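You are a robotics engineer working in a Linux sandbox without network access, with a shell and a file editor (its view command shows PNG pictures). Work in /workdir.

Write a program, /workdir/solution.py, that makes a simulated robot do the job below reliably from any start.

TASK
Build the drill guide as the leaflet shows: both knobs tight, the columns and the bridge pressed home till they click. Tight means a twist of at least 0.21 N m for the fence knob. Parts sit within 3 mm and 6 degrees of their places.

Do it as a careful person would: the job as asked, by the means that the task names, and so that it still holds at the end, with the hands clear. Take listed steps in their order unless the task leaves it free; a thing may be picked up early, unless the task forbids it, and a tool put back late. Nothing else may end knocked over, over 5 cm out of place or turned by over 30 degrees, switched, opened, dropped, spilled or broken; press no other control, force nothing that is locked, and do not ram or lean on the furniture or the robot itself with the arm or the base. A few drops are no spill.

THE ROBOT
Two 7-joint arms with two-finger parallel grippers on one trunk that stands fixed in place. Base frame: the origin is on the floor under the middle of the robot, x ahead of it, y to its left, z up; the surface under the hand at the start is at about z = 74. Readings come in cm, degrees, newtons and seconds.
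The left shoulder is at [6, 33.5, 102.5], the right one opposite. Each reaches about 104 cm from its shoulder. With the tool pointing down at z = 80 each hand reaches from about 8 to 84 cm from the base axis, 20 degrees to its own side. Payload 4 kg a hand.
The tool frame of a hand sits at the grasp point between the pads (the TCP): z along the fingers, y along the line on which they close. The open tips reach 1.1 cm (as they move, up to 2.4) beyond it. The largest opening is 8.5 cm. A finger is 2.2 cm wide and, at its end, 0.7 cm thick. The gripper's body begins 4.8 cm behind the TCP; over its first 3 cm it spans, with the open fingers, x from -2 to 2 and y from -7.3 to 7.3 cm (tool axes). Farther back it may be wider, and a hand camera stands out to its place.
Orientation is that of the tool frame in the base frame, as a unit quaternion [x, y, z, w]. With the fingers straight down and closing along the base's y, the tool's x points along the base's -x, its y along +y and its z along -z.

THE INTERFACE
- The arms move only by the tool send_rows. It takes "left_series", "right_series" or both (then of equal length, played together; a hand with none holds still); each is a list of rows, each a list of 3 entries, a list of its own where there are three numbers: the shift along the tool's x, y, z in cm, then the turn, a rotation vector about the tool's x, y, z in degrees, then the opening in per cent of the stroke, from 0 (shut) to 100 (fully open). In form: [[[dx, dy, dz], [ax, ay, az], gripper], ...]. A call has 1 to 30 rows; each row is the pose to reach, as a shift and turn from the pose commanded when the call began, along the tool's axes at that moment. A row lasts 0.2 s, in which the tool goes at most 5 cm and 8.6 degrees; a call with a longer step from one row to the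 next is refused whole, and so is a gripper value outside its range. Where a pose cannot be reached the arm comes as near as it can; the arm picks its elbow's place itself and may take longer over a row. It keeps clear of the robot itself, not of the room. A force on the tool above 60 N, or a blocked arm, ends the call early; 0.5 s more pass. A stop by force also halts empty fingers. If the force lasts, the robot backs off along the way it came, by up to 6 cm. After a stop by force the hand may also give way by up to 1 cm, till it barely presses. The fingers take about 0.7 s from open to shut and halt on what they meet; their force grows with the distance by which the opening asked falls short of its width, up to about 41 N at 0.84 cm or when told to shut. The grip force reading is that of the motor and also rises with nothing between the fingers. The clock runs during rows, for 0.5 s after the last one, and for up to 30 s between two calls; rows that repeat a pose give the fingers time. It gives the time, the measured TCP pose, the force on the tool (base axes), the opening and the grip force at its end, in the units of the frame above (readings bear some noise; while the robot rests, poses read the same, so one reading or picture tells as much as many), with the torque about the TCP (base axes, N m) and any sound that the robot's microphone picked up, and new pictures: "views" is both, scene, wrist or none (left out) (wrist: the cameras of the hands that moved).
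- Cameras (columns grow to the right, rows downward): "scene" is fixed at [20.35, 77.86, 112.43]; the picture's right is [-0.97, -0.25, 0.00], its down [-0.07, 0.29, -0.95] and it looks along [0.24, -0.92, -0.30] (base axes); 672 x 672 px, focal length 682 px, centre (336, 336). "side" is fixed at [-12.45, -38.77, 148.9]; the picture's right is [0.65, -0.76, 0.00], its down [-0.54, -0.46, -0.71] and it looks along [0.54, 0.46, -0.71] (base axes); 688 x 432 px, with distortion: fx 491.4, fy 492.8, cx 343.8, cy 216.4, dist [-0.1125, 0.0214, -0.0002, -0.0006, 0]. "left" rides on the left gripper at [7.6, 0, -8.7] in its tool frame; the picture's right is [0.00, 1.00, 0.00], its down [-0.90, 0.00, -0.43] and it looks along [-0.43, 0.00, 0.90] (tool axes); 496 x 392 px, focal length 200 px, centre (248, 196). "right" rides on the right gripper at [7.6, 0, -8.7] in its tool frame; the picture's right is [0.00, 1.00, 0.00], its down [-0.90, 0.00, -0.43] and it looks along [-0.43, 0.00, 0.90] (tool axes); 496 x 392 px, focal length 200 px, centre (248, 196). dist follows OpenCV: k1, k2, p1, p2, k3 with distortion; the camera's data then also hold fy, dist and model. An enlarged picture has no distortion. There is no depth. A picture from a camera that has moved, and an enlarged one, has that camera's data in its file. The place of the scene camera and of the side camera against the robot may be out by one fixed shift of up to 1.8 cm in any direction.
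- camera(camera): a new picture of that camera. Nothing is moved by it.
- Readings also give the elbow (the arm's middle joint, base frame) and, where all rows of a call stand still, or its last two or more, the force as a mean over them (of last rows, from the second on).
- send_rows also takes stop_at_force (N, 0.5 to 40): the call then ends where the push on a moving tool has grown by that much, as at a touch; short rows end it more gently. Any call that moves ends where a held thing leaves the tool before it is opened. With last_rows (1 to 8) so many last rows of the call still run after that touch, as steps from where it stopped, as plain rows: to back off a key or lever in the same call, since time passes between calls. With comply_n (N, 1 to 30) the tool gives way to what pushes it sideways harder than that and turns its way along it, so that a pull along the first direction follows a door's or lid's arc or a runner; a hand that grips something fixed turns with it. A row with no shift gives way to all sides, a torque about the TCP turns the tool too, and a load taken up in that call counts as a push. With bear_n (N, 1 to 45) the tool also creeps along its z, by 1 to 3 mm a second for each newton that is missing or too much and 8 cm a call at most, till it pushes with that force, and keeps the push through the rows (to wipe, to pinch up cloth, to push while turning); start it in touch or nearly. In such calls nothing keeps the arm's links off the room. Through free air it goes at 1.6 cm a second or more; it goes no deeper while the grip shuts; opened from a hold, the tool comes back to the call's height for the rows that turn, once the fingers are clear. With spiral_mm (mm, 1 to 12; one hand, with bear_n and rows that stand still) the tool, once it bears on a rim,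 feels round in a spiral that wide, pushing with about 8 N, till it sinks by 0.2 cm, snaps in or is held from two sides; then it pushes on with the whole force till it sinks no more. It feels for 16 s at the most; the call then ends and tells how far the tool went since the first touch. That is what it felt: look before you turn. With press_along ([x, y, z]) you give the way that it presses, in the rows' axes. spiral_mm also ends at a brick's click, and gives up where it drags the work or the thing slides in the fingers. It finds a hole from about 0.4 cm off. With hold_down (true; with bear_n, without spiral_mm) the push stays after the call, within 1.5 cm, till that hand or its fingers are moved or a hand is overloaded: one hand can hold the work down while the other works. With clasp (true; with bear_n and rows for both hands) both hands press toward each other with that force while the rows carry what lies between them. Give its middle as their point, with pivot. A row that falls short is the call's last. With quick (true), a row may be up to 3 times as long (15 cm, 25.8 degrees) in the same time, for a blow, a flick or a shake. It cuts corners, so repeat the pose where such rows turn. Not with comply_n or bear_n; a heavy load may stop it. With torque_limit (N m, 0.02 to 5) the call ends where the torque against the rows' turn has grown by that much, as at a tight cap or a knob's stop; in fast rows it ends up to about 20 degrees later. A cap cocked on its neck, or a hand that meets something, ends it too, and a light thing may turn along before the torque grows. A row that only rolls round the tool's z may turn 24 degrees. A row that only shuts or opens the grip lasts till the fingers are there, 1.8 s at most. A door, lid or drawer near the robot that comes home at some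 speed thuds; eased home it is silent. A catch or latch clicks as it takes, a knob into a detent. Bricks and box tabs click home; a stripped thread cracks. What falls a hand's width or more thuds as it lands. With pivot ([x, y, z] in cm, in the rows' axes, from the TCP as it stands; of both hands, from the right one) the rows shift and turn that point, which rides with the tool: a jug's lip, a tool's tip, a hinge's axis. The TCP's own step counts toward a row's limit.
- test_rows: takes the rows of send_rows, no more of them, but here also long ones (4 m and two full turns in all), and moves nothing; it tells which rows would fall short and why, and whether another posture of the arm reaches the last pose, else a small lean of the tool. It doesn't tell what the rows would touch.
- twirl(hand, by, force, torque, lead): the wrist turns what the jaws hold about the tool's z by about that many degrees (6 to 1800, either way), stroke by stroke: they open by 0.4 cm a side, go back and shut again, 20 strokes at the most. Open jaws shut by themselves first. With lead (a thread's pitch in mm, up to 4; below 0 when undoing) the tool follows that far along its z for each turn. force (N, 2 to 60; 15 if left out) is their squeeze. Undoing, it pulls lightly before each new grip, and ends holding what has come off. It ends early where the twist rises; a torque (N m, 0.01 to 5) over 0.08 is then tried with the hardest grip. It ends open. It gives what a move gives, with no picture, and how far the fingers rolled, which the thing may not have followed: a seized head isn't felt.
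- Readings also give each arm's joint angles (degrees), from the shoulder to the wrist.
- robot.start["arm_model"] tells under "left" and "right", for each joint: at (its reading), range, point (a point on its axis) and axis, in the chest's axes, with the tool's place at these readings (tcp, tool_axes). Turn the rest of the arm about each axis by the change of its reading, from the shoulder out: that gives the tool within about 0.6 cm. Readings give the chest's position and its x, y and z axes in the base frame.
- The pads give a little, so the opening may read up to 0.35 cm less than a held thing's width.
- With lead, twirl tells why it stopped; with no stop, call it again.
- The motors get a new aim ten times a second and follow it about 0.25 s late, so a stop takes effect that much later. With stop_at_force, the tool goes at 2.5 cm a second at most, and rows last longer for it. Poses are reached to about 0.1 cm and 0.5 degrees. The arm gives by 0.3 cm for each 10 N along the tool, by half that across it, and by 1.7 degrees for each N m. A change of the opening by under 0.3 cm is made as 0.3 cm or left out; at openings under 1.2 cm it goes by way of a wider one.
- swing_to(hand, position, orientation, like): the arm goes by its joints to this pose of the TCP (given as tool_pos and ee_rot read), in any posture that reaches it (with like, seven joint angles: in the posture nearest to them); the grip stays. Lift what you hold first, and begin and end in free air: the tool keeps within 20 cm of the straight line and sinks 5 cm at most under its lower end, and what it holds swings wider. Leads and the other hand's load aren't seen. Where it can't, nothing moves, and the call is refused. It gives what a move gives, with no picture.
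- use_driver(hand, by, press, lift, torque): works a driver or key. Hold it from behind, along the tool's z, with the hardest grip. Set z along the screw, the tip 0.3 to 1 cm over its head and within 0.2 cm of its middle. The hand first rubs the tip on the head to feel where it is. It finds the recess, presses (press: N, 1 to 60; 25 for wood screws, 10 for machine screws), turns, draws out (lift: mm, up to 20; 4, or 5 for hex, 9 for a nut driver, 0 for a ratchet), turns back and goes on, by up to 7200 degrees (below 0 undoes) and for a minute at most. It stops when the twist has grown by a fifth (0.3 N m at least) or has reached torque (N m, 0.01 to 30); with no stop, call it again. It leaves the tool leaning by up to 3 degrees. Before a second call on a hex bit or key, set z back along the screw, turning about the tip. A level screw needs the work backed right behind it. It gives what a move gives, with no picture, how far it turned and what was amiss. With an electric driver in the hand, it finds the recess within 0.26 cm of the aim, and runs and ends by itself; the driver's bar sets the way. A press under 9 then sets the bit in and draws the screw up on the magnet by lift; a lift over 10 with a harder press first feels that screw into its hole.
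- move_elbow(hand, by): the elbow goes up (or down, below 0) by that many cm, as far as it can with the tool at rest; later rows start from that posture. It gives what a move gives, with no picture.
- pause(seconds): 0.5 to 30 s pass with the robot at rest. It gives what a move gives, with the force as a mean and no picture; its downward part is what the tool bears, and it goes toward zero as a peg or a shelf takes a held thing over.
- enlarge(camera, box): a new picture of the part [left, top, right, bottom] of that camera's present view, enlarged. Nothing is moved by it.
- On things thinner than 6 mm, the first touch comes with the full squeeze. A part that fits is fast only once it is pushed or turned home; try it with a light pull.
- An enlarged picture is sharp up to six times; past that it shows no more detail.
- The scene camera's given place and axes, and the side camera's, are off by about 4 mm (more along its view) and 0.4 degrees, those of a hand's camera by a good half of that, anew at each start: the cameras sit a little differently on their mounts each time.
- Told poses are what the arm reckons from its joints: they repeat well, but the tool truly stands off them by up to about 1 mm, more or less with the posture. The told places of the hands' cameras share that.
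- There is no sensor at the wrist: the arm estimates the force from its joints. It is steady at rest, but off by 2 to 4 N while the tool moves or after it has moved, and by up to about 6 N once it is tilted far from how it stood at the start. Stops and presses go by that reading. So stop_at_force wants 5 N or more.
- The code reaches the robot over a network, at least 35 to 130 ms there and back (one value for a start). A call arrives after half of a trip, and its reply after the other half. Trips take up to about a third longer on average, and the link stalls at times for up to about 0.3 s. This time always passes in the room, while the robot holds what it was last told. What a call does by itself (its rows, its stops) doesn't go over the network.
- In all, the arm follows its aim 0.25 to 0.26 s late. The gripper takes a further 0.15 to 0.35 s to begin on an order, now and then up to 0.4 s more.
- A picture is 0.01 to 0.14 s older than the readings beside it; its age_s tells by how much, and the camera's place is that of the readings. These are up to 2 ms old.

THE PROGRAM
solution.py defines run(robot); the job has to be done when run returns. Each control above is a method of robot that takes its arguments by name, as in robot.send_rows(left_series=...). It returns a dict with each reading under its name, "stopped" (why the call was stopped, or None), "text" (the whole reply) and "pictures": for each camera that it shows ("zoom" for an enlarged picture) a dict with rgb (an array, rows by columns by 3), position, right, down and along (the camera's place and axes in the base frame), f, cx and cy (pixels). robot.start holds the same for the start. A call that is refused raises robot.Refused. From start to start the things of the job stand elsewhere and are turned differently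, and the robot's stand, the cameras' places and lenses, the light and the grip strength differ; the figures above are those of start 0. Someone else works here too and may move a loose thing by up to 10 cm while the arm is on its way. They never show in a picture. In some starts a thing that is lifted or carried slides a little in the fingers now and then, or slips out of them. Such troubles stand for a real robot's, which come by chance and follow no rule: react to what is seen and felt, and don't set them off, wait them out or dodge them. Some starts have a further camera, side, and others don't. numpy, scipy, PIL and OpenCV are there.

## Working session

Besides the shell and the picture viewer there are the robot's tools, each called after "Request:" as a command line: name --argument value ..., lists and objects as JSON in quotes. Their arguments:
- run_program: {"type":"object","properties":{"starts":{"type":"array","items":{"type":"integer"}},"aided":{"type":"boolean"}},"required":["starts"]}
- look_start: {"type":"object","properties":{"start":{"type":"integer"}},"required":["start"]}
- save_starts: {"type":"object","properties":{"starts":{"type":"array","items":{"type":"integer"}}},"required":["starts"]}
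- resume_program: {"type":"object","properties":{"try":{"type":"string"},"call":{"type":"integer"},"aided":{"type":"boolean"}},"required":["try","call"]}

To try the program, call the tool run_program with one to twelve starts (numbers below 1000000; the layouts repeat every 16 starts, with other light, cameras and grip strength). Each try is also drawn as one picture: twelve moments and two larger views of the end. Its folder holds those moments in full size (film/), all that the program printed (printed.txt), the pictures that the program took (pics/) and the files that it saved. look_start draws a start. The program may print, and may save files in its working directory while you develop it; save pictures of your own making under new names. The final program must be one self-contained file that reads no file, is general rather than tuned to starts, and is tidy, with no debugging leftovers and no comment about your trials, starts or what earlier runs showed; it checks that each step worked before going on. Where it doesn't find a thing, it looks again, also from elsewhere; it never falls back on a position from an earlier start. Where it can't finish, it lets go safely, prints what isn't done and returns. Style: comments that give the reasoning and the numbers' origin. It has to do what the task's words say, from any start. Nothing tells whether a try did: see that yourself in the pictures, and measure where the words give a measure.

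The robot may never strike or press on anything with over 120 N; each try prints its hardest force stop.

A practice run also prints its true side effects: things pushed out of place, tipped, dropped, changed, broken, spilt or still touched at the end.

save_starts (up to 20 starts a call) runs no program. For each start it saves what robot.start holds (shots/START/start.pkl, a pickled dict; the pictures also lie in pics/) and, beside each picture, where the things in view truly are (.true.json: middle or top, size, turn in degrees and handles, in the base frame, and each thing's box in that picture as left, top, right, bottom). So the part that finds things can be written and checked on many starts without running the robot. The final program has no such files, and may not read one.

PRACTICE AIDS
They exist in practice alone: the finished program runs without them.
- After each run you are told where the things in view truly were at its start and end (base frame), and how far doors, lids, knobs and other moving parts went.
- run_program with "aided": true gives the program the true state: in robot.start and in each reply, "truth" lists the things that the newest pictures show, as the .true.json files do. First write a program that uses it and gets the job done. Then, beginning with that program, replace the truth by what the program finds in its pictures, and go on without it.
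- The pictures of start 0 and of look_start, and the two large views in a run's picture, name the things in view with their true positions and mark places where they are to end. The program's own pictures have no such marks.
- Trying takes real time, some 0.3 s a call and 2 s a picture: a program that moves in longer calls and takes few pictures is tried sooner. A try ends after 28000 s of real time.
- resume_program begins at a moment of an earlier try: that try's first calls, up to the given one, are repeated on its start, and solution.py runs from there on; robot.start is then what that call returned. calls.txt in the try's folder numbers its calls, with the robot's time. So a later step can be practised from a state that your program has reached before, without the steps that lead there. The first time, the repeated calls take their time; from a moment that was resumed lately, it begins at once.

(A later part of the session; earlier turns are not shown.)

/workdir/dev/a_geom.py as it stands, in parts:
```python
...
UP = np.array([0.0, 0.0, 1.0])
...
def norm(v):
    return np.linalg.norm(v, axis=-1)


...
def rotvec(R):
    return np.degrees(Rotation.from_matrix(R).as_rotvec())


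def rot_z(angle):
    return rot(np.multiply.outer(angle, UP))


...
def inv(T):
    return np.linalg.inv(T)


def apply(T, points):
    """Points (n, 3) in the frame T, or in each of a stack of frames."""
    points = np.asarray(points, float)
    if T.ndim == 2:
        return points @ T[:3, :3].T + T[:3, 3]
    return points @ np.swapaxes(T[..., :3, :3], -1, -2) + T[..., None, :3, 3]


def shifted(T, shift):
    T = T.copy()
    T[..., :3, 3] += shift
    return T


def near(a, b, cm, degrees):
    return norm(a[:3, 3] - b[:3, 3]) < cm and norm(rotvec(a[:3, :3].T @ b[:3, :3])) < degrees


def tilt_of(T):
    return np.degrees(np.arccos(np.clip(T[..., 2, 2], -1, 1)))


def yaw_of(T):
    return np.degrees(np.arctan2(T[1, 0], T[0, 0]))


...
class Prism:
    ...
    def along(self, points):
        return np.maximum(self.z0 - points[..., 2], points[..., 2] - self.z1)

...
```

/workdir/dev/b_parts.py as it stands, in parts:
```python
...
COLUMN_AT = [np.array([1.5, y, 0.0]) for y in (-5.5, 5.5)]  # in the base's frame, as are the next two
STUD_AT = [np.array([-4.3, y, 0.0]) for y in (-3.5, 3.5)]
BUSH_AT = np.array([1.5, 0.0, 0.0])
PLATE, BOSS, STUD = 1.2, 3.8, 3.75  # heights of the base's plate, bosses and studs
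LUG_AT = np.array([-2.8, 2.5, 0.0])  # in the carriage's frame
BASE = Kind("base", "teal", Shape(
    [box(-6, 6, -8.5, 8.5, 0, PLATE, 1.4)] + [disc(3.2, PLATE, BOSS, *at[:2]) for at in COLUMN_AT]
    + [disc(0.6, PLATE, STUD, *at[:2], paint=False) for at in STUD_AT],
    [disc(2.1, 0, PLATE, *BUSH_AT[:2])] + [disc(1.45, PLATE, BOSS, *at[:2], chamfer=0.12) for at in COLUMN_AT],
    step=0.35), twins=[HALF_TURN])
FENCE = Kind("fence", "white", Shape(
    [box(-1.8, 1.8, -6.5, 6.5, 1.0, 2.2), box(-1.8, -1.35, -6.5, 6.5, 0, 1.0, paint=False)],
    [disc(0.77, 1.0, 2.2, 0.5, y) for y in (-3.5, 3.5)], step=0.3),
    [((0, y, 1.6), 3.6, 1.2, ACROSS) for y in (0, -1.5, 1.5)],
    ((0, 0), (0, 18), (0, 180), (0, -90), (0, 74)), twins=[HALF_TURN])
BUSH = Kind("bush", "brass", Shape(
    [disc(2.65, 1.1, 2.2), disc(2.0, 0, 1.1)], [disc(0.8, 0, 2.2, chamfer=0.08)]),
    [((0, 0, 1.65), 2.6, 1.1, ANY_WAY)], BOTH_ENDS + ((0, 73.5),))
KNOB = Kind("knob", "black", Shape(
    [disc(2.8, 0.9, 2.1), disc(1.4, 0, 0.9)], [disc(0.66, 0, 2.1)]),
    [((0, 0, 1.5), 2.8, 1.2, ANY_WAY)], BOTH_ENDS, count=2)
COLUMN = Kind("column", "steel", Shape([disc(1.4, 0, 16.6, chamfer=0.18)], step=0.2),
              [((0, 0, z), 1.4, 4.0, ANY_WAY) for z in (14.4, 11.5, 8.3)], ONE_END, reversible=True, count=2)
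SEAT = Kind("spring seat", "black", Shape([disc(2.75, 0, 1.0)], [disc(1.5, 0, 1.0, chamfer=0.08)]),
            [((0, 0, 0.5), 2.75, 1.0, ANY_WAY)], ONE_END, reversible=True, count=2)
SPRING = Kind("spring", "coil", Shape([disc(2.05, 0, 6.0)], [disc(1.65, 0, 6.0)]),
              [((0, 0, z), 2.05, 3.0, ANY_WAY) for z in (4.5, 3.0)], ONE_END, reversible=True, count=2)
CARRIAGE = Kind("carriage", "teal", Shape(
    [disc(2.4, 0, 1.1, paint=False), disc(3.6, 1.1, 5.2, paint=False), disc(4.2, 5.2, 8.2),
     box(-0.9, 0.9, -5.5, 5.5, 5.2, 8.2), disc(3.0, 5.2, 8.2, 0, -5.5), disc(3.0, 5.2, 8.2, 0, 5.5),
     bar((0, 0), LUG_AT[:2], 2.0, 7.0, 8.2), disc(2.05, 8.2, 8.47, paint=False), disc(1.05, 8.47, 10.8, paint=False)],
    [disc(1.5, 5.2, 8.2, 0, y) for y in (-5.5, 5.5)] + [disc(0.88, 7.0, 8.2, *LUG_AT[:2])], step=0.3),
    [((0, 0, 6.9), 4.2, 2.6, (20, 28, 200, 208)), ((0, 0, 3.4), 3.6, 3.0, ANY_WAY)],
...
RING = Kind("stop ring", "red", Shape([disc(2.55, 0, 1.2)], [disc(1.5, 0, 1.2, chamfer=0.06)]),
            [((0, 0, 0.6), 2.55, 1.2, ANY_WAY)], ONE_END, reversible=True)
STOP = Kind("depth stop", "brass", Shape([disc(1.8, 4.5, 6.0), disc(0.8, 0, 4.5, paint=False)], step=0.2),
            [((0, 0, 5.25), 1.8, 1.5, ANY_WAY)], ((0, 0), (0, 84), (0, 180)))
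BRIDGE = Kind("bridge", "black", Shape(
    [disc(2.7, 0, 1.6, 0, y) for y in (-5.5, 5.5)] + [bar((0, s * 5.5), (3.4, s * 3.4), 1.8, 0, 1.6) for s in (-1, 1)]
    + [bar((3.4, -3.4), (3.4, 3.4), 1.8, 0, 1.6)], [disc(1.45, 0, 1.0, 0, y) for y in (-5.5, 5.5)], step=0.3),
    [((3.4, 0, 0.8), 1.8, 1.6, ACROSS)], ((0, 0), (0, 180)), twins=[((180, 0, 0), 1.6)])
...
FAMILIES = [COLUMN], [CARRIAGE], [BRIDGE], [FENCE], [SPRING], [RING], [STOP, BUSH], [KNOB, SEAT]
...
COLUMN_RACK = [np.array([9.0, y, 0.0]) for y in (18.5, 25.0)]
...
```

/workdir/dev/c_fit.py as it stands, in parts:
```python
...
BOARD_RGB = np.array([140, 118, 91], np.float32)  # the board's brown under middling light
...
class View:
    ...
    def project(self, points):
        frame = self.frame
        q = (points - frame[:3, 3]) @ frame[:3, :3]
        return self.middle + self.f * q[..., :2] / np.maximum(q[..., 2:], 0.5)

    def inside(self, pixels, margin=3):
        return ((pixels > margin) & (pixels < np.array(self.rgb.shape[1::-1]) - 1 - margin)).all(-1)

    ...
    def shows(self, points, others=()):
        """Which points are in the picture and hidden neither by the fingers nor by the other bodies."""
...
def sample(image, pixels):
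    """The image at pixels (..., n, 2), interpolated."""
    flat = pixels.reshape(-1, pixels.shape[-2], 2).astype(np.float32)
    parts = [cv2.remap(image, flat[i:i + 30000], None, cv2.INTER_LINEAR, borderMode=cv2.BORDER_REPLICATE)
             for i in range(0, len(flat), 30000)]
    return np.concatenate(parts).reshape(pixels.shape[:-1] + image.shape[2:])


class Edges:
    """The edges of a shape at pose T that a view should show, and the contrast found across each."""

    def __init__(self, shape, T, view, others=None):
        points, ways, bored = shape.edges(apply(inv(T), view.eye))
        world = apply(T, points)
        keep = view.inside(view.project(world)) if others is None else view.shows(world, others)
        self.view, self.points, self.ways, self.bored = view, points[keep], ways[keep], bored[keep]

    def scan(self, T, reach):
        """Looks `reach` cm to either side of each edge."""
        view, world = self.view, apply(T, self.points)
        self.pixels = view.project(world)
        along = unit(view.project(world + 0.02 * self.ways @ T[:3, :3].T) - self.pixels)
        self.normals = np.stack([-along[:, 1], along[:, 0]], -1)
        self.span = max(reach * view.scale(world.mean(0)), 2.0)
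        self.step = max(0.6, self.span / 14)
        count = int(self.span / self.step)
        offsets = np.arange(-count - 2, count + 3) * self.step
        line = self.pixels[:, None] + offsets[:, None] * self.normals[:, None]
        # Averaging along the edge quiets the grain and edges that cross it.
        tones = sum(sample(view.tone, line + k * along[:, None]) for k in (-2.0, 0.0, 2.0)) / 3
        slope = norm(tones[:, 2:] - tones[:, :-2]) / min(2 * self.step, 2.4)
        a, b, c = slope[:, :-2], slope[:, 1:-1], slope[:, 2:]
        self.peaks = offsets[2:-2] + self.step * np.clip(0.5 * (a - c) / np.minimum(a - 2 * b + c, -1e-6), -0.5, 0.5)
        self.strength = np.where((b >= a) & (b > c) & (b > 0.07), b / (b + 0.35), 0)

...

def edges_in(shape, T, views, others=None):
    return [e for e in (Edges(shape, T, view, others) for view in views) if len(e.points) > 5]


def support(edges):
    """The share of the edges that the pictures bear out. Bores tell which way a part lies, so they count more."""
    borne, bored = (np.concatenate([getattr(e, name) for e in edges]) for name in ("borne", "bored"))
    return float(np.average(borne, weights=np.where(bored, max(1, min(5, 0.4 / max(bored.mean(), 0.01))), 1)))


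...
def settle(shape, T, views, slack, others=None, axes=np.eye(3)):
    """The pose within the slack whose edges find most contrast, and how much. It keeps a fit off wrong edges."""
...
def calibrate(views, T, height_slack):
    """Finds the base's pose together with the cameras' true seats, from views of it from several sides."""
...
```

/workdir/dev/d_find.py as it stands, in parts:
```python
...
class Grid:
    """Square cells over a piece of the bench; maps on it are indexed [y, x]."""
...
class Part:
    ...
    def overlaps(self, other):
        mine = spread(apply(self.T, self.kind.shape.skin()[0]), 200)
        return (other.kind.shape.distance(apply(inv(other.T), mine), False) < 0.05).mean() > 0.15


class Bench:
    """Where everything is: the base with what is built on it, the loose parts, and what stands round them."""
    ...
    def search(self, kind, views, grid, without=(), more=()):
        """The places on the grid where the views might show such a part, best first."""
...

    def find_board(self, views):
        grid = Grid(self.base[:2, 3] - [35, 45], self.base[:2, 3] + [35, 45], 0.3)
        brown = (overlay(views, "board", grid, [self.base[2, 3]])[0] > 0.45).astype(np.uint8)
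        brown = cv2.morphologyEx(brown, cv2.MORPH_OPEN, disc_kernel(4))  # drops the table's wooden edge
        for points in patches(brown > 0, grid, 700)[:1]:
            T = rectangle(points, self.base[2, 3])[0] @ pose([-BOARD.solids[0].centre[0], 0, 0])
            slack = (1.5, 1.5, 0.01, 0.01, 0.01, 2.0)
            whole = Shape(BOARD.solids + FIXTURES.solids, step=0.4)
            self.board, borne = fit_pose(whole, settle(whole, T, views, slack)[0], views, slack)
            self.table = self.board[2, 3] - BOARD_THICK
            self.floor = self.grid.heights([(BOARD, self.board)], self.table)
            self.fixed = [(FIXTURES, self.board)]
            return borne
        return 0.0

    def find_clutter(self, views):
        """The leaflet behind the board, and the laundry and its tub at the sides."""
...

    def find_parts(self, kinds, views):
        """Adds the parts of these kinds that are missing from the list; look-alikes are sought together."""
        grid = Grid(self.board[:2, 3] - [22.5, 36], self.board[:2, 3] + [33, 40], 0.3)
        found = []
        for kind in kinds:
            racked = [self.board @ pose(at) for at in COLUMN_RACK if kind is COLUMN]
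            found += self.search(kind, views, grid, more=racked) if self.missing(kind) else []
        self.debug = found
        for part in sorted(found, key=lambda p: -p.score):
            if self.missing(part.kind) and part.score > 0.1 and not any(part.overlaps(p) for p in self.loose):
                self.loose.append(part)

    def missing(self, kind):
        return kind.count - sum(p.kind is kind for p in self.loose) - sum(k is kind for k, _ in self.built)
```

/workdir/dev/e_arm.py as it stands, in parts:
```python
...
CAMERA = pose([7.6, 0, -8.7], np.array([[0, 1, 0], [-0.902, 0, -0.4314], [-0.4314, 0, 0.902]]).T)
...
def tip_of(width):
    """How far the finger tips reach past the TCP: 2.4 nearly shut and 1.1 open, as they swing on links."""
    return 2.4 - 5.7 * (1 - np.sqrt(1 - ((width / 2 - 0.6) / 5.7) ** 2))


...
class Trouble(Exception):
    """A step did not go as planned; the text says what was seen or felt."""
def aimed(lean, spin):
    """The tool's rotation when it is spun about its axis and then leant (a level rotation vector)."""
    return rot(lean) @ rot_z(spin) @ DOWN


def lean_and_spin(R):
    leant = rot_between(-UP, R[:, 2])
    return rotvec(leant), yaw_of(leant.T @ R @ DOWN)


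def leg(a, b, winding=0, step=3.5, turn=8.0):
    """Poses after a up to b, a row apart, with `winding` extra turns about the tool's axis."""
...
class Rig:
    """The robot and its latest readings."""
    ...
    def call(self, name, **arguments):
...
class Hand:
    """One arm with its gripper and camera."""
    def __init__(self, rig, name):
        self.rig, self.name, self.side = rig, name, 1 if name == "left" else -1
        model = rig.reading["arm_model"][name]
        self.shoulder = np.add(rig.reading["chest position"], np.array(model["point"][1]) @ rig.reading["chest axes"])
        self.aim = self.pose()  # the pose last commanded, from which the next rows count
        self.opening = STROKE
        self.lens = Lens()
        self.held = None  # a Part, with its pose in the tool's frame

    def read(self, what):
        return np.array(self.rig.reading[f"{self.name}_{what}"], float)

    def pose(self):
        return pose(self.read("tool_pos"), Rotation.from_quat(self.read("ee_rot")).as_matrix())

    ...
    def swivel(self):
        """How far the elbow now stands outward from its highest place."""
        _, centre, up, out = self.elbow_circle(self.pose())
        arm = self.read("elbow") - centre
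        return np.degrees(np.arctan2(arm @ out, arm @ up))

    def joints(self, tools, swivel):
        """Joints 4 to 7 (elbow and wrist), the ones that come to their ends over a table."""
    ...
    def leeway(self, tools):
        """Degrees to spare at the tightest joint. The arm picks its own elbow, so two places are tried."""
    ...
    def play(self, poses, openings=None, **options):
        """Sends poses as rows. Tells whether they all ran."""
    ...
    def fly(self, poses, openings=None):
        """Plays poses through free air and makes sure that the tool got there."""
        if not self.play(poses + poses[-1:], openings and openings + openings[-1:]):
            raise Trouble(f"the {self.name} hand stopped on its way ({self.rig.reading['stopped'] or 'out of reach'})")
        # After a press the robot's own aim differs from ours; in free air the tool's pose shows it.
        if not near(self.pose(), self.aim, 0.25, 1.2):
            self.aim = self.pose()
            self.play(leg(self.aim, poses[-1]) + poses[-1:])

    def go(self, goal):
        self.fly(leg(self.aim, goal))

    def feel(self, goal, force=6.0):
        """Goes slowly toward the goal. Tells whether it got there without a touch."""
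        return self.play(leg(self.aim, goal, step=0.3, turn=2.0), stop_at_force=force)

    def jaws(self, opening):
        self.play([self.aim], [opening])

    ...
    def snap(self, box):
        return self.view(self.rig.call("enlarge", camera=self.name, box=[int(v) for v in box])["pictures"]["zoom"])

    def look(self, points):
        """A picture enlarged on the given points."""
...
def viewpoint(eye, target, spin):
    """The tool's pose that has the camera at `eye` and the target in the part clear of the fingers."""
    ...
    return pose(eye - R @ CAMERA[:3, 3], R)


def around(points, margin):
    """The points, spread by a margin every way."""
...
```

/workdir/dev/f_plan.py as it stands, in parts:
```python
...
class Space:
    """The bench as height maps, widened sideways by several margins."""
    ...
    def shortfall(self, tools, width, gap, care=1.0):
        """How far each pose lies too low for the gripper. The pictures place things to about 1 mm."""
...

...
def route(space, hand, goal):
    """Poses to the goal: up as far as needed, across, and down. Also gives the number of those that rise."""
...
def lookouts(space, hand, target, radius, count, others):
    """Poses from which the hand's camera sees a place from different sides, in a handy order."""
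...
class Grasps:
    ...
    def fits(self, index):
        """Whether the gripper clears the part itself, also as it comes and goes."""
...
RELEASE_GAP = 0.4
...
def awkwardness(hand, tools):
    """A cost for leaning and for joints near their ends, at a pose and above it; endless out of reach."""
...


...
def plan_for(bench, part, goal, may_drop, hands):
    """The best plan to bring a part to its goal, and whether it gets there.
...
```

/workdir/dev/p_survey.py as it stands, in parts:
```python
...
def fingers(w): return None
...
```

```bash
cd /workdir/dev; export OMP_NUM_THREADS=1; python - <<'E'
s=open('c_fit.py').read()
old=s[s.index("    def __init__(self, shape, T, view, others=None):"):s.index("    def scan(")]
s=s.replace(old,'''    def __init__(self, shape, T, view, others=None, seat=np.eye(4)):
        points, ways, bored = shape.edges(apply(inv(T @ seat), view.eye))
        points, ways = apply(seat, points), ways @ seat[:3, :3].T
        world = apply(T, points)
        keep = view.inside(view.project(world)) if others is None else view.shows(world, others)
        self.view, self.points, self.ways, self.bored = view, points[keep], ways[keep], bored[keep]

''')
old=s[s.index("def edges_in("):s.index("def support(")]
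s=s.replace(old,'''class Guide:
    """The base with the parts that sit on it, to be fitted as one shape."""

    def __init__(self, built):
        self.members, self.skin = [(BASE, np.eye(4))] + built, BASE.shape.skin


def edges_in(shape, T, views, others=None):
    if isinstance(shape, Guide):
        bodies = [(kind.shape, T @ seat) for kind, seat in shape.members]
        edges = [Edges(kind.shape, T, view, list(others or ()) + bodies[:k] + bodies[k + 1:], seat) for view in views
                 for k, (kind, seat) in enumerate(shape.members) if kind is not SPRING]  # a coil has no clean edge
    else:
        edges = [Edges(shape, T, view, others) for view in views]
    return [e for e in edges if len(e.points) > 5]


''')
open('c_fit.py','w').write(s)

s=open('d_find.py').read()
old=s[s.index("    def find_parts("):s.index("    def missing(")]
s=s.replace(old,'''    def find_parts(self, kinds, views, rejected=()):
        """Adds the parts of these kinds that are missing from the list; look-alikes are sought together."""
        grid = Grid(self.board[:2, 3] - [24, 38], self.board[:2, 3] + [33, 42], 0.3)
        found = []
        for kind in kinds:
            racked = [self.board @ pose(at) for at in COLUMN_RACK if kind is COLUMN]
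            found += self.search(kind, views, grid, more=racked) if self.missing(kind) else []
        for part in sorted(found, key=lambda p: -p.score):
            taken = self.loose + [p for p in rejected if p.kind is part.kind]
            if self.missing(part.kind) and part.score > 0.12 and not any(part.overlaps(p) for p in taken):
                self.loose.append(part)

''')
s=s.replace('''    def find_board(self, views):''','''    def find_base(self, views):
        """Seeks the base all over the bench. Tells how well the best place fits."""
        before, self.base = self.base, None
        found = self.search(BASE, views, Grid((25, -35), (75, 35), 0.3))
        if not found:
            self.base = before
            return 0.0
        self.base = pose(np.append(found[0].T[:2, 3], self.floor.max()), rot_z(yaw_of(found[0].T)))
        return found[0].score

    def find_board(self, views):''')
open('d_find.py','w').write(s)

s=open('e_arm.py').read()
s=s.replace('''        self.held = None  # a Part, with its pose in the tool's frame
''','''        self.rest = pose([36, 42 * self.side, 104], aimed([0, 0, 0], 110 * self.side))  # clear of the board
        self.held = None  # a Part, with its pose in the tool's frame
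        self.held_width, self.source = 0.0, None  # the opening on it, and the pose from which it was taken
''')
old=s[s.index("    def feel("):s.index("    def jaws(")]
s=s.replace(old,'''    def feel(self, goal, step=0.3, force=6.0):
        """Goes slowly toward the goal. Tells whether it got there without a touch."""
        arrived = self.play(leg(self.aim, goal, step=step, turn=2.0), stop_at_force=force)
        self.check_hold()
        return arrived

    def press(self, force):
        """Pushes along the tool for two seconds."""
        self.play([self.aim] * 10, bear_n=force)

    def has_lost(self):
        return self.held is not None and self.width() < self.held_width - 0.6

    def check_hold(self):
        if self.has_lost():
            raise Trouble(f"the {self.held.kind.name} has left the fingers")

''')
s=s.replace('''        if not self.play(poses + poses[-1:], openings and openings + openings[-1:]):
''','''        arrived = self.play(poses + poses[-1:], openings and openings + openings[-1:])
        self.check_hold()
        if not arrived:
''')
open('e_arm.py','w').write(s)
E
cat > g_job.py <<'E'


# ---------------------------------------------------------------------------
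# The job
# ---------------------------------------------------------------------------

TABLE = 74.0  # from the task; a touch on the base corrects it
COLUMN_TOP, CARRIAGE_AT = PLATE + COLUMN.height, np.array([1.5, 0, 5.6])  # the carriage rests on the springs
LUG_TOP = CARRIAGE_AT + LUG_AT + 8.2 * UP
KNOB_START = 3.0  # where a knob stands on the first turn of its thread
HOVER = 1.3  # room under a part over its place, also for one that has slid in the fingers


class Step:
    """A part goes to `at` on the base.

    entry: its height where it first meets what it goes into or onto; mouths: where they meet.
    may_drop: how far above its place it may be let go, being guided from there.
    """

    def __init__(self, kind, at, entry, mouths, may_drop=0.0):
        self.kind, self.seat, self.entry, self.may_drop = kind, pose(at), entry, may_drop
        self.mouths = np.reshape(mouths, (-1, 3))
        self.start = shifted(self.seat, (KNOB_START - at[2]) * UP) if kind is KNOB else self.seat


COLUMN_TOPS = [at + COLUMN_TOP * UP for at in COLUMN_AT]
# The leaflet's steps 2 to 9; step 1, the base, lies ready. Of two places the one farther from the rack comes first.
STEPS = [
    Step(FENCE, (-4.8, 0, PLATE - 1.0), STUD - 1.0, [at + STUD * UP for at in STUD_AT]),
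    Step(BUSH, BUSH_AT + (PLATE - 1.1) * UP, PLATE, BUSH_AT + PLATE * UP, 0.55),
    *[Step(KNOB, at + (PLATE + 1.2) * UP, STUD, at + STUD * UP) for at in STUD_AT],
    *[Step(COLUMN, at + PLATE * UP, BOSS, at + BOSS * UP) for at in COLUMN_AT],
    *[Step(SEAT, at + BOSS * UP, COLUMN_TOP, at + COLUMN_TOP * UP, 8.0) for at in COLUMN_AT],
    *[Step(SPRING, at + (BOSS + SEAT.height) * UP, COLUMN_TOP, at + COLUMN_TOP * UP, 6.0) for at in COLUMN_AT],
    Step(CARRIAGE, CARRIAGE_AT, COLUMN_TOP - 5.2, COLUMN_TOPS, 1.0),
    Step(RING, COLUMN_AT[0] + LUG_TOP * UP, COLUMN_TOP, COLUMN_TOPS[0], 2.5),
    Step(STOP, LUG_TOP - 4.5 * UP, LUG_TOP[2], LUG_TOP, 2.0),
    Step(BRIDGE, (1.5, 0, COLUMN_TOP - 1.0), COLUMN_TOP, COLUMN_TOPS),
]
LEVEL = (0.02, 0.02)  # the base lies flat: its slack in degrees about x and y


def off_seat(kind, T, seat):
    """How far a part is from a place, in cm and degrees, spins and turnings that change nothing aside."""
    shift = norm(apply(T, kind.middle) - apply(seat, kind.middle))
    if not kind.round:
        return shift, norm(rotvec(seat[:3, :3].T @ T[:3, :3]))
    tilt = tilt_of(inv(seat) @ T)
    return shift, min(tilt, 180 - tilt) if kind.reversible else tilt


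class Job:
    def __init__(self, robot):
        self.rig, self.bench = Rig(robot), Bench(TABLE)
        self.hands = [Hand(self.rig, name) for name in ("left", "right")]
        self.active = self.hands[0]
        self.views = []  # the latest close views of the part that is next

    # -- getting about

    def fly_to(self, hand, goal, opening=None):
        poses, rising = route(Space(self.bench), hand, goal)
        # The fingers open only once they are up and clear.
        later = hand.opening if opening is None else opening
        hand.fly(poses, [hand.opening] * rising + [later] * (len(poses) - rising))
        # Rolling the tool lets the elbow wander, which uses up the wrist's range.
        if abs(hand.swivel() - 15) > 45:
            self.rig.call("move_elbow", hand=hand.name, by=25)
            hand.fly([goal])

    def park(self, hand):
        if not near(hand.aim, hand.rest, 2, 20):
            self.fly_to(hand, hand.rest)

    def travel(self, hand, goal, opening=None):
        for other in self.hands:
            if other is not hand:
                self.park(other)
        self.active = hand
        self.fly_to(hand, goal, opening)

    def look_at(self, target, radius, count=2, without=()):
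        """Pictures of a place from different sides, by the hand that is at work unless it is across the board."""
        space, others = Space(self.bench), self.bench.bodies(without)
        for hand in sorted(self.hands, key=lambda h: -h.side * target[1] - 20 * (h is self.active)):
            views = []
            for tool in lookouts(space, hand, target, radius, count, others):
                self.travel(hand, tool)
                views.append(hand.look(around(target, radius)))
            if views:
                return views
        raise Trouble("no camera can be brought to the place")

    # -- the first look round

    def station(self, hand, eye, target, spin):
        """Brings the camera to a place given from the base, or nearer to the robot if that is out of reach."""
        centre = self.bench.base[:3, 3]
        tools = np.array([viewpoint(centre + eye - [back, 0, 0], centre + target, spin) for back in range(0, 30, 2)])
        self.travel(hand, tools[(hand.leeway(tools) > 0).argmax()])

    def base_view(self, hand):
        corners = [(x, y, z) for x in (-7, 7) for y in (-9.5, 9.5) for z in (0, 3)]
        return hand.look(self.bench.base[:3, 3] + corners)

    def overview(self, hand):
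        """Pictures of the hand's half of the bench from three sides, and of the base from the same places."""
        wide, of_base, s = [], [], hand.side
        for eye, target, spin in (((-15, 14 * s, 33), (-2, 17 * s, 0), 90), ((12, 10 * s, 31), (8, 14 * s, 0), 180),
                                  ((-3, 30 * s, 33), (0, 16 * s, 0), 265)):
            self.station(hand, np.array(eye), np.array(target), spin * s)
            # The part of the picture above the fingers, in two halves for twice the detail.
            wide += [hand.snap([0, 0, 256, 232]), hand.snap([240, 0, 496, 232])]
            of_base.append(self.base_view(hand))
        return wide, of_base

    def touch_base(self, hand):
        """The height of the board, felt on the base's plate between bush hole and edge."""
        spot = apply(self.bench.base, [4.2, 0, PLATE]) + tip_of(0) * UP
        self.travel(hand, self.upright_over(hand, spot + 1.5 * UP), 0.0)
        if hand.feel(shifted(hand.aim, -3 * UP), 0.15):
            raise Trouble("the fingers did not meet the base")
        return hand.pose()[2, 3] - tip_of(0) - PLATE

    def upright_over(self, hand, point):
        """A pose with the tool straight down at a point, spun as little as is handy from where it is."""
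        spins = np.arange(-180, 180, 15.0)
        tools = pose(point, aimed([0, 0, 0], lean_and_spin(hand.aim[:3, :3])[1] + spins))
        crowded = Space(self.bench).shortfall(tools, 0.0, 0.0) > 0
        return tools[(awkwardness(hand, tools) + abs(spins) / 300 + 5 * crowded).argmin()]

    def survey(self):
        """Finds the base, trues the cameras on it, and lists the parts and what stands round them."""
        bench = self.bench
        wide = [hand.view(self.rig.call("camera", camera=hand.name)["pictures"][hand.name]) for hand in self.hands]
        if bench.find_base(wide) < 0.15:
            raise Trouble("the base is not in sight")
        of_base = []
        for hand in sorted(self.hands, key=lambda h: abs(h.pose()[1, 3] - bench.base[1, 3])):
            # Until the bench is mapped, the hands keep above the height of the columns in their rack.
            bench.clutter[:] = bench.base[2, 3] + COLUMN.height
            bench.clutter[norm(bench.grid.points()[..., :2] - bench.base[:2, 3]) < 18] = 0
            views = self.overview(hand)
            wide, of_base = wide + views[0], of_base + views[1]
            for eye, spin in (((3, 3 * hand.side, 21), 220), ((-7, -3 * hand.side, 20), 50)):
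                self.station(hand, np.array(eye), UP, spin * hand.side)
                of_base.append(self.base_view(hand))
            board = bench.base[:3, 3] + Grid((-16, -26), (12, 26), 1.0).points().reshape(-1, 3)
            seen = [sample(v.rgb, v.project(board[v.shows(board)])[None])[0] for v in views[0]]
            hand.lens.gains = (BOARD_RGB / np.median(np.vstack(seen), 0)).astype(np.float32)
        bench.find_base(wide)
        bench.base, borne = calibrate(of_base, bench.base, 0.3)
        if borne < 0.3:
            raise Trouble("the views of the base don't agree")
        bench.base[2, 3] = self.touch_base(self.active)
        bench.base, _ = calibrate(of_base, bench.base, 0.005)
        if not bench.find_board(wide):
            raise Trouble("the parts board is not in sight")
        bench.find_clutter(wide)
        bench.loose = []
        for family in FAMILIES:
            bench.find_parts(family, wide)

    def seek_base(self):
        """Looks for the base from high up, turning the cameras to several parts of the bench."""
        for hand, y in itertools.product(self.hands, (15, -5)):
            self.travel(hand, viewpoint(np.array([38, y * hand.side, 114]), np.array([48, 0, TABLE]), 180 * hand.side))
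            if self.bench.find_base([hand.snap([0, 0, 496, 392])]) >= 0.15:
                return

    # -- finding things afresh

    def measure_guide(self, views, shift, turn, others=()):
        """Fits the base and what is on it, if it has moved by no more than this. Tells whether it was found."""
        guide, slack = Guide(self.bench.built), (shift, shift, 0.01, *LEVEL, turn)
        others = list(others) + self.bench.fixed + [part.body for part in self.bench.loose]
        T, _ = settle(guide, self.bench.base, views, slack, others)
        T, borne = fit_pose(guide, T, views, slack, others, prior=self.bench.base)
        if borne > 0.28:
            self.bench.base = T
        return borne > 0.28

    def find_guide(self):
        """Measures the base anew, wherever it has been pushed or turned to."""
        bench = self.bench
        views = self.look_at(bench.base[:3, 3] + 2 * UP, 11)
        if not self.measure_guide(views, 0.6, 4.0):
            views += self.look_at(bench.base[:3, 3], 19)
            if not (bench.find_base(views) and self.measure_guide(views, 0.6, 4.0)):
                raise Trouble("the base is not to be seen")

    def inspect(self, suspect, seat):
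        """Looks closely at what was taken for a part. Gives the part, or its look-alike, that fits best there."""
        bench, kind = self.bench, suspect.kind
        self.views = self.look_at(suspect.middle, kind.radius + 2.5, without=[suspect])
        bench.loose.remove(suspect)
        grid = Grid(suspect.middle - kind.radius - 3, suspect.middle + kind.radius + 3, 0.2)
        guesses = [suspect.T] + [seat] * int(norm(seat[:2, 3] - suspect.T[:2, 3]) < 4)
        found = [part for rival in next(family for family in FAMILIES if kind in family) if bench.missing(rival)
                 for part in bench.search(rival, self.views, grid, more=guesses if rival is kind else ())[:1]]
        return max(found + [Part(kind, suspect.T, 0.0)], key=lambda p: p.score + 0.05 * (p.kind is kind))

    def locate(self, kind, seat):
        """A loose part of the kind, just seen from close by. It looks wider and wider for one that is gone."""
        bench, rejected = self.bench, []
        family = next(family for family in FAMILIES if kind in family)
        for _ in range(7):
            suspects = [part for part in bench.loose if part.kind is kind]
            if not suspects:
                bench.find_parts(family, sum((self.overview(hand)[0] for hand in self.hands), []), rejected)
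                if bench.missing(kind) == kind.count - sum(k is kind for k, _ in bench.built):
                    break
                continue
            suspect = min(suspects, key=lambda p: norm(p.middle - bench.base[:3, 3]) + 30 * (p.score < 0.3))
            part = self.inspect(suspect, seat)
            if part.score > SURE:
                bench.loose.append(part)
                if part.kind is kind:
                    return part
                continue
            rejected.append(part)
            if suspect.score > SURE:  # it was there: someone has moved it, by 10 cm at most, or it has rolled
                bench.find_parts(family, self.look_at(suspect.middle, 13 + kind.radius / 2, 3), rejected)
        part = max([p for p in rejected if p.kind is kind], key=lambda p: p.score, default=None)
        if part is None or part.score < 0.6 * SURE:
            raise Trouble(f"no {kind.name} is to be seen")
        bench.loose.append(part)
        self.views = []
        return part

    # -- taking and putting

    def take(self, part, plan):
        hand, kind, opening = plan.hand, part.kind, plan.width + 2 * plan.gap
        # It stops with the tips short of the part, to look whether the part is still there.
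        skin = apply(inv(plan.grasp), kind.shape.skin()[0])
        top = skin[(abs(skin[:, 0]) < 2) & (abs(skin[:, 1]) < 4), 2].min()
        self.travel(hand, part.T @ plan.grasp @ pose(-np.clip(tip_of(plan.width) - top + 1.5, 3, 7) * UP), opening)
        view, others = hand.look(around(part.middle, kind.radius + 1)), self.bench.bodies([part])
        if scored(kind, part.T, [view], others, (0.15, 0.15, 0.1, 2, 2, 2)).score < 0.4 * min(part.score, 0.5):
            raise Trouble(f"the {kind.name} is no longer where it was seen")
        views = [view] + [v for v in self.views if v.lens is hand.lens]
        part.T, _ = fit_pose(kind.shape, part.T, views, (0.15, 0.15, 0.04, 1, 1, 2), others, reaches=(0.15, 0.1, 0.07))
        tool = part.T @ plan.grasp
        hand.go(tool @ pose(-3 * UP))
        if not hand.feel(tool, 0.4):
            if norm(hand.pose()[:3, 3] - tool[:3, 3]) > 0.4:
                raise Trouble(f"the fingers met something on their way to the {kind.name}")
            hand.go(hand.aim @ pose(-0.08 * UP))
        hand.jaws(0.0)
        if not -0.45 < hand.width() - plan.width < 0.35:
            hand.jaws(opening)
            raise Trouble(f"the fingers closed to {hand.width():.1f} cm, not on the {kind.name}")
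        # The pads have brought the part into their middle and square to them.
        T = inv(hand.pose()) @ part.T
        T[1] = inv(plan.grasp)[1]
        u, _, vt = np.linalg.svd(T[:3, :3])
        hand.held, hand.held_width, hand.source = Part(kind, pose(T[:3, 3], u @ vt)), hand.width(), part.T
        self.bench.loose.remove(part)
        # What stands upright may be in a holder and goes straight up; what lies may be under an edge.
        hand.go(shifted(hand.aim, 2 * UP) if tilt_of(part.T) < 20 else hand.aim @ pose(-2 * UP))

    def measure_hold(self, hand, views):
        """Fits the part in the fingers.

        One viewpoint tells its depth poorly, so its height in the fingers is trusted unless it has plainly slid.
        """
        held, tool, others = hand.held, hand.pose(), self.bench.bodies()
        shape, T, axes = held.kind.shape, tool @ held.T, tool[:3, :3]
        firm, borne = fit_pose(shape, T, views, (0.15, 0.05, 0.05, 0.7, 2, 1), others, axes)
        slack = (0.5, 0.08, 1.0, 1, 15, 1.5)
        slid, _ = settle(shape, T, views, slack, others, axes)
        slid, slid_borne = fit_pose(shape, slid, views, (0.15, 0.05, 0.6, 0.7, 10, 1), others, axes, prior=T)
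        held.T = inv(tool) @ (slid if slid_borne > 1.2 * borne + 0.02 else firm)
        return max(borne, slid_borne)

    def let_go(self, hand, T):
        """Opens the fingers and backs off. The part is then taken to be at T."""
        self.bench.loose.append(Part(hand.held.kind, T))
        hand.held = None
        hand.jaws(hand.held_width + 2 * RELEASE_GAP)
        hand.go(hand.aim @ pose(-3 * UP))

    def lay_down(self, hand, goal):
        """Sets the held part down at a pose on the bench."""
        # A holder is 4.5 deep at the most.
        self.travel(hand, shifted(goal, (5 if tilt_of(goal) < 20 else 2) * UP) @ inv(hand.held.T))
        middle = apply(hand.pose() @ hand.held.T, hand.held.kind.middle)
        self.measure_hold(hand, [hand.look(around(middle, hand.held.kind.radius + 1))])
        tool = goal @ inv(hand.held.T)
        hand.go(shifted(tool, (hand.aim[2, 3] - tool[2, 3]) * UP))
        hand.feel(shifted(tool, -0.1 * UP))
        self.let_go(hand, hand.pose() @ hand.held.T)

    def insert(self, step, plan):
        """Lines the held part up over its place by picture and lowers it by feel."""
        hand, bench, kind = plan.hand, self.bench, step.kind
        seat = inv(bench.base) @ plan.goal
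        rise = step.entry - step.start[2, 3]

        def tool_at(height, aside=(0, 0, 0)):
            tool = shifted(bench.base @ seat, height * UP) @ inv(hand.held.T)
            return shifted(tool, rot_z(yaw_of(tool)) @ aside)

        self.travel(hand, tool_at(rise + HOVER))
        # The picture is least sure along the tool's x, so further tries go that way first.
        for aside in ((0, 0, 0), (0, 0, 0), (0.1, 0, 0), (-0.1, 0, 0), (0, 0.08, 0), (0, -0.08, 0), (0.2, 0, 0),
                      (-0.2, 0, 0)):
            T = hand.pose() @ hand.held.T
            mouth = min(apply(bench.base, step.mouths), key=lambda p: norm(p - (hand.pose() @ CAMERA)[:3, 3]))
            views = [hand.look(around([mouth, mouth + HOVER * UP], 2.4)),
                     hand.look(np.vstack([around(mouth, 5), apply(T, np.vstack(kind.shape.corners()))]))]
            if self.measure_hold(hand, views) < 0.15:
                raise Trouble(f"the {kind.name} can't be made out in the fingers")
            if not self.measure_guide(views, 0.25, 1.0, [(kind.shape, hand.pose() @ hand.held.T)]):
                raise Trouble("the base is no longer where it was seen")
            hand.go(tool_at(rise + 0.5, aside))
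            if hand.feel(tool_at(rise - 0.5, aside), 0.15):
                hand.feel(tool_at(plan.drop - 0.1 * (plan.drop == 0), aside), 0.4)
            above = hand.pose()[2, 3] - tool_at(0)[2, 3]
            if above < plan.drop + 0.4:
                break
            hand.go(shifted(hand.aim, (rise + HOVER - above) * UP))
        else:
            raise Trouble(f"the {kind.name} doesn't go in")
        if kind in (COLUMN, BRIDGE) and tilt_of(hand.aim) > 170:
            hand.press(28)
            hand.play(leg(hand.aim, shifted(hand.aim, 0.8 * UP)))
        self.let_go(hand, bench.base @ step.start)

    def recover(self):
        """After a trouble: puts back what is still held, notes where a lost part fell, and finds the base."""
        for hand in self.hands:
            if hand.held and not hand.has_lost():
                try:
                    self.lay_down(hand, hand.source)
                except Trouble as trouble:
                    print(f"  {trouble}")
            if hand.has_lost():
                T, kind, hand.held = hand.pose() @ hand.held.T, hand.held.kind, None
                fall = apply(T, kind.shape.skin()[0])[:, 2].min() - self.bench.floor.max()
                self.bench.loose.append(Part(kind, shifted(T, -fall * UP)))

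    # -- fastening

    def tighten(self, step):
        """Screws a knob down in strokes of the wrist till the twist stands."""
        hand, bench = self.active, self.bench
        width, opening = 2.8, 2.8 + 2 * RELEASE_GAP
        # With the tips 0.8 over the fence, the pads cover the knob's head all the way down.
        centre = apply(bench.base, step.seat[:3, 3] + (0.8 + tip_of(width)) * UP)
        tools = pose(centre, aimed([0, 0, 0], np.arange(0, 360, 5.0)))
        first = tools[abs(hand.side * hand.joints(tools, 15)[3] + 135).argmin()]
        self.travel(hand, shifted(first, 3 * UP), opening)
        if not hand.feel(first, 0.4):
            raise Trouble("the fingers met something on their way to the knob")

        def rolled(angle, down=0.0):
            return shifted(first @ pose(R=rot_z(angle)), -down * UP)

        def roll(start, end, stride, down=0.0, **options):
            angles = np.linspace(start, end, int(np.ceil(abs(end - start) / stride)) + 1)[1:]
            return hand.play([rolled(angle, down) for angle in angles], **options)

        def twist():
            return hand.read("moment")[2]

        turned, idle, grip = 0.0, [], 0.0
        while turned < 3200:  # the thread takes six turns
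            hand.jaws(grip)
            if abs(hand.width() - width) > 0.4:
                hand.jaws(opening)
                raise Trouble("the knob is not between the fingers")
            # At 36 N the pads slip at about 0.4 N m, which spares the thread.
            if not grip and hand.read("grip_force") > 38:
                grip = hand.width() - 0.84 * 36 / hand.read("grip_force")
                hand.jaws(grip)
            idle.append(twist())
            # 0.4 cm of give in the arm bears down with 13 N, so that the base doesn't turn along.
            hand.play([rolled(0, 0.2), rolled(0, 0.4)])
            free = roll(0, 270, 23 if turned < 1500 else 10, 0.45, torque_limit=0.28)
            angle = 270 if free else rotvec(first[:3, :3].T @ hand.aim[:3, :3])[2] % 360
            angle, held = angle * (angle < 320), []
            for _ in range(0 if free else 3):
                roll(angle, angle + 4, 4, 0.45)
                angle += 4
                held.append(twist())
            hand.play([rolled(angle)])
            hand.jaws(opening)
            idle.append(twist())
            if held and np.mean(held) - np.mean(idle) > 0.24:
                hand.go(shifted(hand.aim, 3 * UP))
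                return
            roll(angle, 0, 23)
            turned += angle + 20
        raise Trouble("the knob doesn't come tight")

    def press_home(self, step, clicks):
        """Presses with the shut finger tips over each column till the part has clicked."""
        hand, top = self.active, step.seat[2, 3] + step.kind.height
        for force, mouth in itertools.product((30, 42), step.mouths):
            if self.rig.clicks > clicks:
                return
            spot = apply(self.bench.base, [*mouth[:2], top + tip_of(0)])
            self.travel(hand, self.upright_over(hand, spot + 1.5 * UP), 0.0)
            if hand.feel(shifted(hand.aim, -1.9 * UP), 0.15):
                raise Trouble(f"the finger tips did not meet the {step.kind.name}")
            hand.press(force)
            hand.go(shifted(hand.aim, 5 * UP))
        if self.rig.clicks == clicks:
            raise Trouble(f"the {step.kind.name} doesn't click")

    # -- checking

    def sits(self, kind, seat):
        """Looks whether a part that is on the list of loose ones is in its place on the guide."""
        bench = self.bench
        part = min((p for p in bench.loose if p.kind is kind), key=lambda p: off_seat(kind, p.T, bench.base @ seat))
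        for count in (1, 3):
            views = self.look_at(apply(bench.base @ seat, kind.middle), max(kind.radius + 1.5, 7), count, [part])
            if not self.measure_guide(views, 0.4, 3.0):
                self.find_guide()
            part.T, others = bench.base @ seat, bench.bodies([part])
            slack = (0.08, 0.08, 0.4, 3, 3, 1)
            seen = scored(kind, settle(kind.shape, part.T, views, slack, others)[0], views, others, slack)
            shift, turn = off_seat(kind, seen.T, part.T)
            if seen.score > 0.6 * SURE and shift < 0.3 and turn < 6:
                return part
        return None

    # -- the whole

    def bring(self, step):
        """Moves a part toward its place. Tells whether it should be there now."""
        goal = self.bench.base @ step.start
        part = self.locate(step.kind, goal)
        shift, turn = off_seat(step.kind, part.T, goal)
        if shift < 0.3 and turn < 6:
            return True
        hands = [(hand, 0.3 * (hand is not self.active)) for hand in self.hands]
        plan, direct = plan_for(self.bench, part, goal, step.may_drop, hands)
        self.take(part, plan)
        if direct:
            self.insert(step, plan)
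        else:
            self.lay_down(plan.hand, plan.goal)
        return direct

    def do(self, step):
        bench, kind, clicks, placed = self.bench, step.kind, self.rig.clicks, False
        for _ in range(10):
            try:
                part = placed and self.sits(kind, step.start)
                if not part:
                    placed = False
                    placed = self.bring(step)
                    continue
                if kind is KNOB:
                    self.tighten(step)
                    part.T = bench.base @ step.seat
                    if not self.sits(kind, step.seat):
                        raise Trouble("the knob is not down on the fence")
                elif kind in (COLUMN, BRIDGE):
                    self.press_home(step, clicks)
                bench.loose.remove(part)
                bench.built.append((kind, step.seat))
                return
            except Trouble as trouble:
                print(f"{kind.name}: {trouble}")
                self.recover()
        raise Trouble(f"the {kind.name} is not in its place")

    def begin(self):
        for _ in range(3):
            try:
                return self.survey()
            except Trouble as trouble:
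                print(trouble)
                self.seek_base()
        raise Trouble("the bench could not be made out")

    def build(self):
        self.begin()
        for step in STEPS:
            self.do(step)

    def withdraw(self):
        self.recover()
        for hand in sorted(self.hands, key=lambda h: h is not self.active):
            self.park(hand)


SURE = 0.3


def run(robot):
    job = Job(robot)
    try:
        job.build()
        print("The drill guide is built.")
    except Trouble as trouble:
        print(f"Stopped: {trouble}. Not done: " + ", ".join(s.kind.name for s in STEPS[len(job.bench.built):]))
    try:
        job.withdraw()
    except Trouble as trouble:
        print(f"The hands could not be drawn back: {trouble}")
E
cat > z_dev.py <<'E'


# ===== development wrapper (not part of the final program) =====
import pickle, time, traceback, os
np.set_printoptions(precision=2, suppress=True, linewidth=200)
_L = open('dev.txt', 'w') if __name__ != 'offline' else None
_S = dict(job=None, n=0, truth={}, log=[], t0=time.time())
def _say(*a):
    j = _S['job']; line = '%4d %6.1f ' % (_S['n'], j.rig.reading['clock'] if j else 0) + ' '.join(str(x) for x in a)
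    if _L: _L.write(line + '\n'); _L.flush()
    else: print(line)
def _rel(p):
    b = _S['job'].bench.base
    return np.asarray(p) - (_S.setdefault('B', b[:3, 3].copy()) if b is not None else 0)
_TN = {'bush':'drill bush','fence':'edge fence','spring':'return spring','carriage':'guide carriage','knob':'fence knob','column':'guide column','bridge':'top bridge'}
def _true(kind, T):
    pts = kind.shape.skin()[0]; c = apply(T, (pts.min(0) + pts.max(0)) / 2)
    L = [t for t in _S['truth'].get(_TN.get(kind.name, kind.name), [])]
    if not L: return ''
    t = min(L, key=lambda t: norm(np.array(t['centre']) - c))
    return 'ERR %s tilt %.0f/%s' % (c - t['centre'], tilt_of(T), t.get('tilt'))
class _Rec:
    def __init__(s, robot): s.r, s.start, s.Refused = robot, robot.start, robot.Refused
    def __getattr__(s, name):
        def f(**k):
            _S['n'] += 1
            try: r = getattr(s.r, name)(**k)
            except s.r.Refused as e:
                _S['log'].append((name, k, str(e))); _say('REFUSED', name, e); raise
            _S['log'].append((name, k, r))
            if r.get('pictures') and r.get('truth') is not None:
                _S['truth'] = {}
                for t in r['truth']:
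                    if 'centre' in t: _S['truth'].setdefault(t['name'], []).append(t)
            if name not in ('enlarge', 'camera'):
                h = k.get('hand') or ('left' if 'left_series' in k else 'right')
                extra = [l for l in r['text'].split('\n') if not l.startswith(('left_', 'right_', 'clock', 'chest')) and l.strip()]
                opt = {a: b for a, b in k.items() if 'series' not in a}
                _say('      .', h[0], len(k.get(h + '_series', [])), opt or '', _rel(r[h + '_tool_pos']) if 'B' in _S else r[h + '_tool_pos'], 'F', r[h + '_force'], 'Mz', r[h + '_moment'][2], 'w', r[h + '_gripper_width'], r[h + '_grip_force'],
                     [int(a) for a in r[h + '_joint angles']], ('!! ' + ' | '.join(extra)[:260]) if extra else '')
            return r
        return f
def _wrap(owner, name, show):
    f = getattr(owner, name) if not isinstance(owner, dict) else owner[name]
    def g(*a, **k):
        t = time.process_time()
        if owner is Job and name in ('do', 'tighten', 'press_home', 'lay_down', 'recover', 'find_guide', 'overview', 'seek_base'):
            _say('>>', name, *[x.kind.name for x in a[1:2] if hasattr(x, 'kind')])
        try: r = f(*a, **k)
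        except Trouble as e:
            if not hasattr(e, 'said'): e.said = 1; _say('TROUBLE', name, e)
            raise
        if show: _say(name, *show(r, *a, **k), '(%.0fs)' % (time.process_time() - t) if time.process_time() - t > 3 else '')
        return r
    owner.__setitem__(name, g) if isinstance(owner, dict) else setattr(owner, name, g)
def _part(p): return p.kind.name, _rel(p.middle), 'tilt %.0f yaw %.0f' % (tilt_of(p.T), yaw_of(p.T)), 'score %.2f' % p.score, _true(p.kind, p.T)
for _n in ('do', 'tighten', 'press_home', 'lay_down', 'recover', 'find_guide', 'overview', 'seek_base', 'insert', 'locate', 'look_at', 'travel', 'take'): _wrap(Job, _n, None)
_wrap(Job, 'survey', lambda r, j: [j.bench.base[:3, 3], 'yaw %.2f' % yaw_of(j.bench.base), 'board', j.bench.board[:3, 3], *[('\n        mount', h.lens.mount[:3, 3], rotvec(h.lens.mount[:3, :3]), h.lens.gains) and '\n        mount %s %s %s' % (h.lens.mount[:3, 3], rotvec(h.lens.mount[:3, :3]), h.lens.gains) for h in j.hands], *['\n        ' + ' '.join(map(str, _part(p)[:4])) for p in j.bench.loose]])
_wrap(Job, 'touch_base', lambda r, j, h: ['%.3f' % r, 'was %.3f' % j.bench.base[2, 3]])
_wrap(Bench, 'find_base', lambda r, b, v: ['%.2f' % r, b.base[:3, 3] if b.base is not None else None, b.base is not None and '%.1f' % yaw_of(b.base)])
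_wrap(Job, 'inspect', lambda r, j, s, seat: [*_part(r), 'from', _rel(s.middle), '%.2f' % s.score])
_wrap(Job, 'sits', lambda r, j, k, s: [k.name, bool(r)])
_wrap(globals(), 'calibrate', lambda r, *a: [r[0][:3, 3], '%.2f' % yaw_of(r[0]), '%.2f' % r[1]])
_wrap(globals(), 'plan_for', lambda r, b, p, *a: [r[0].hand.name, r[1], 'cost %.1f gap %.2f drop %.1f lean %.0f %.0f' % (r[0].cost, r[0].gap, r[0].drop, 180 - tilt_of(p.T @ r[0].grasp), 180 - tilt_of(r[0].goal @ r[0].grasp)), 'held', apply(inv(r[0].grasp), p.kind.middle), 'goal', _rel(r[0].goal[:3, 3]), '%.0f' % tilt_of(r[0].goal)])
_fit = fit_pose
def fit_pose(shape, T, views, slack, others=(), axes=np.eye(3), reaches=(0.25, 0.15, 0.1, 0.07), prior=None):
    import sys
    r = _fit(shape, T, views, slack, others, axes, reaches, prior)
    f = sys._getframe(1); who = f.f_code.co_name
    if who == 'scored': f = f.f_back; who = f.f_code.co_name
    if who in ('take', 'measure_hold', 'measure_guide', 'sits'):
        P = T if prior is None else prior; c = shape.skin()[0].mean(0)
        if who == 'sits': P = f.f_locals['part'].T
        kind = next((k for k in sum(FAMILIES, []) if k.shape is shape), None)
        _say('   fit', who, len(views), 'shift', (apply(r[0], c) - apply(P, c)) @ axes, 'turn', rotvec(r[0][:3, :3] @ P[:3, :3].T) @ axes, 'support %.2f' % r[1],
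             _true(kind, r[0]) if kind else 'base %s %.1f' % (_rel(r[0][:3, 3]), yaw_of(r[0])))
    return r
_scored = scored
def scored(kind, T, views, others, slack):
    import sys
    p = _scored(kind, T, views, others, slack); f = sys._getframe(1); who = f.f_code.co_name
    if who in ('take', 'sits'):
        P = f.f_locals['part'].T
        _say('   scored', who, len(views), '%.2f' % p.score, 'shift', p.middle - apply(P, kind.middle), 'turn %.1f' % off_seat(kind, p.T, P)[1], _true(kind, p.T))
    return p
_init = Job.__init__
def _new(self, robot): _init(self, robot); _S['job'] = self
Job.__init__ = _new
_run = run
def run(robot):
    try: _run(_Rec(robot))
    except Exception: _say(traceback.format_exc()); print(traceback.format_exc()[-900:])
    finally:
        _say('END real %.0f cpu %.0f' % (time.time() - _S['t0'], time.process_time()))
        if _L: pickle.dump((dict(robot.start), _S['log']), open('log.pkl', 'wb'))
E
cat > mk.sh <<'E'
#!/bin/bash
cd /workdir/dev; cat a_geom.py b_parts.py c_fit.py d_find.py e_arm.py f_plan.py g_job.py > /workdir/solution.py
[ "$1" = final ] || cat z_dev.py $@ >> /workdir/solution.py
python -m py_compile /workdir/solution.py && wc -l /workdir/solution.py
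E
chmod +x mk.sh; echo "STEPS[2:]=[]" > /tmp/short.py; ./mk.sh /tmp/short.py; python -m pyflakes /workdir/solution.py 2>/dev/null | head
```

```text
2080 /workdir/solution.py
```

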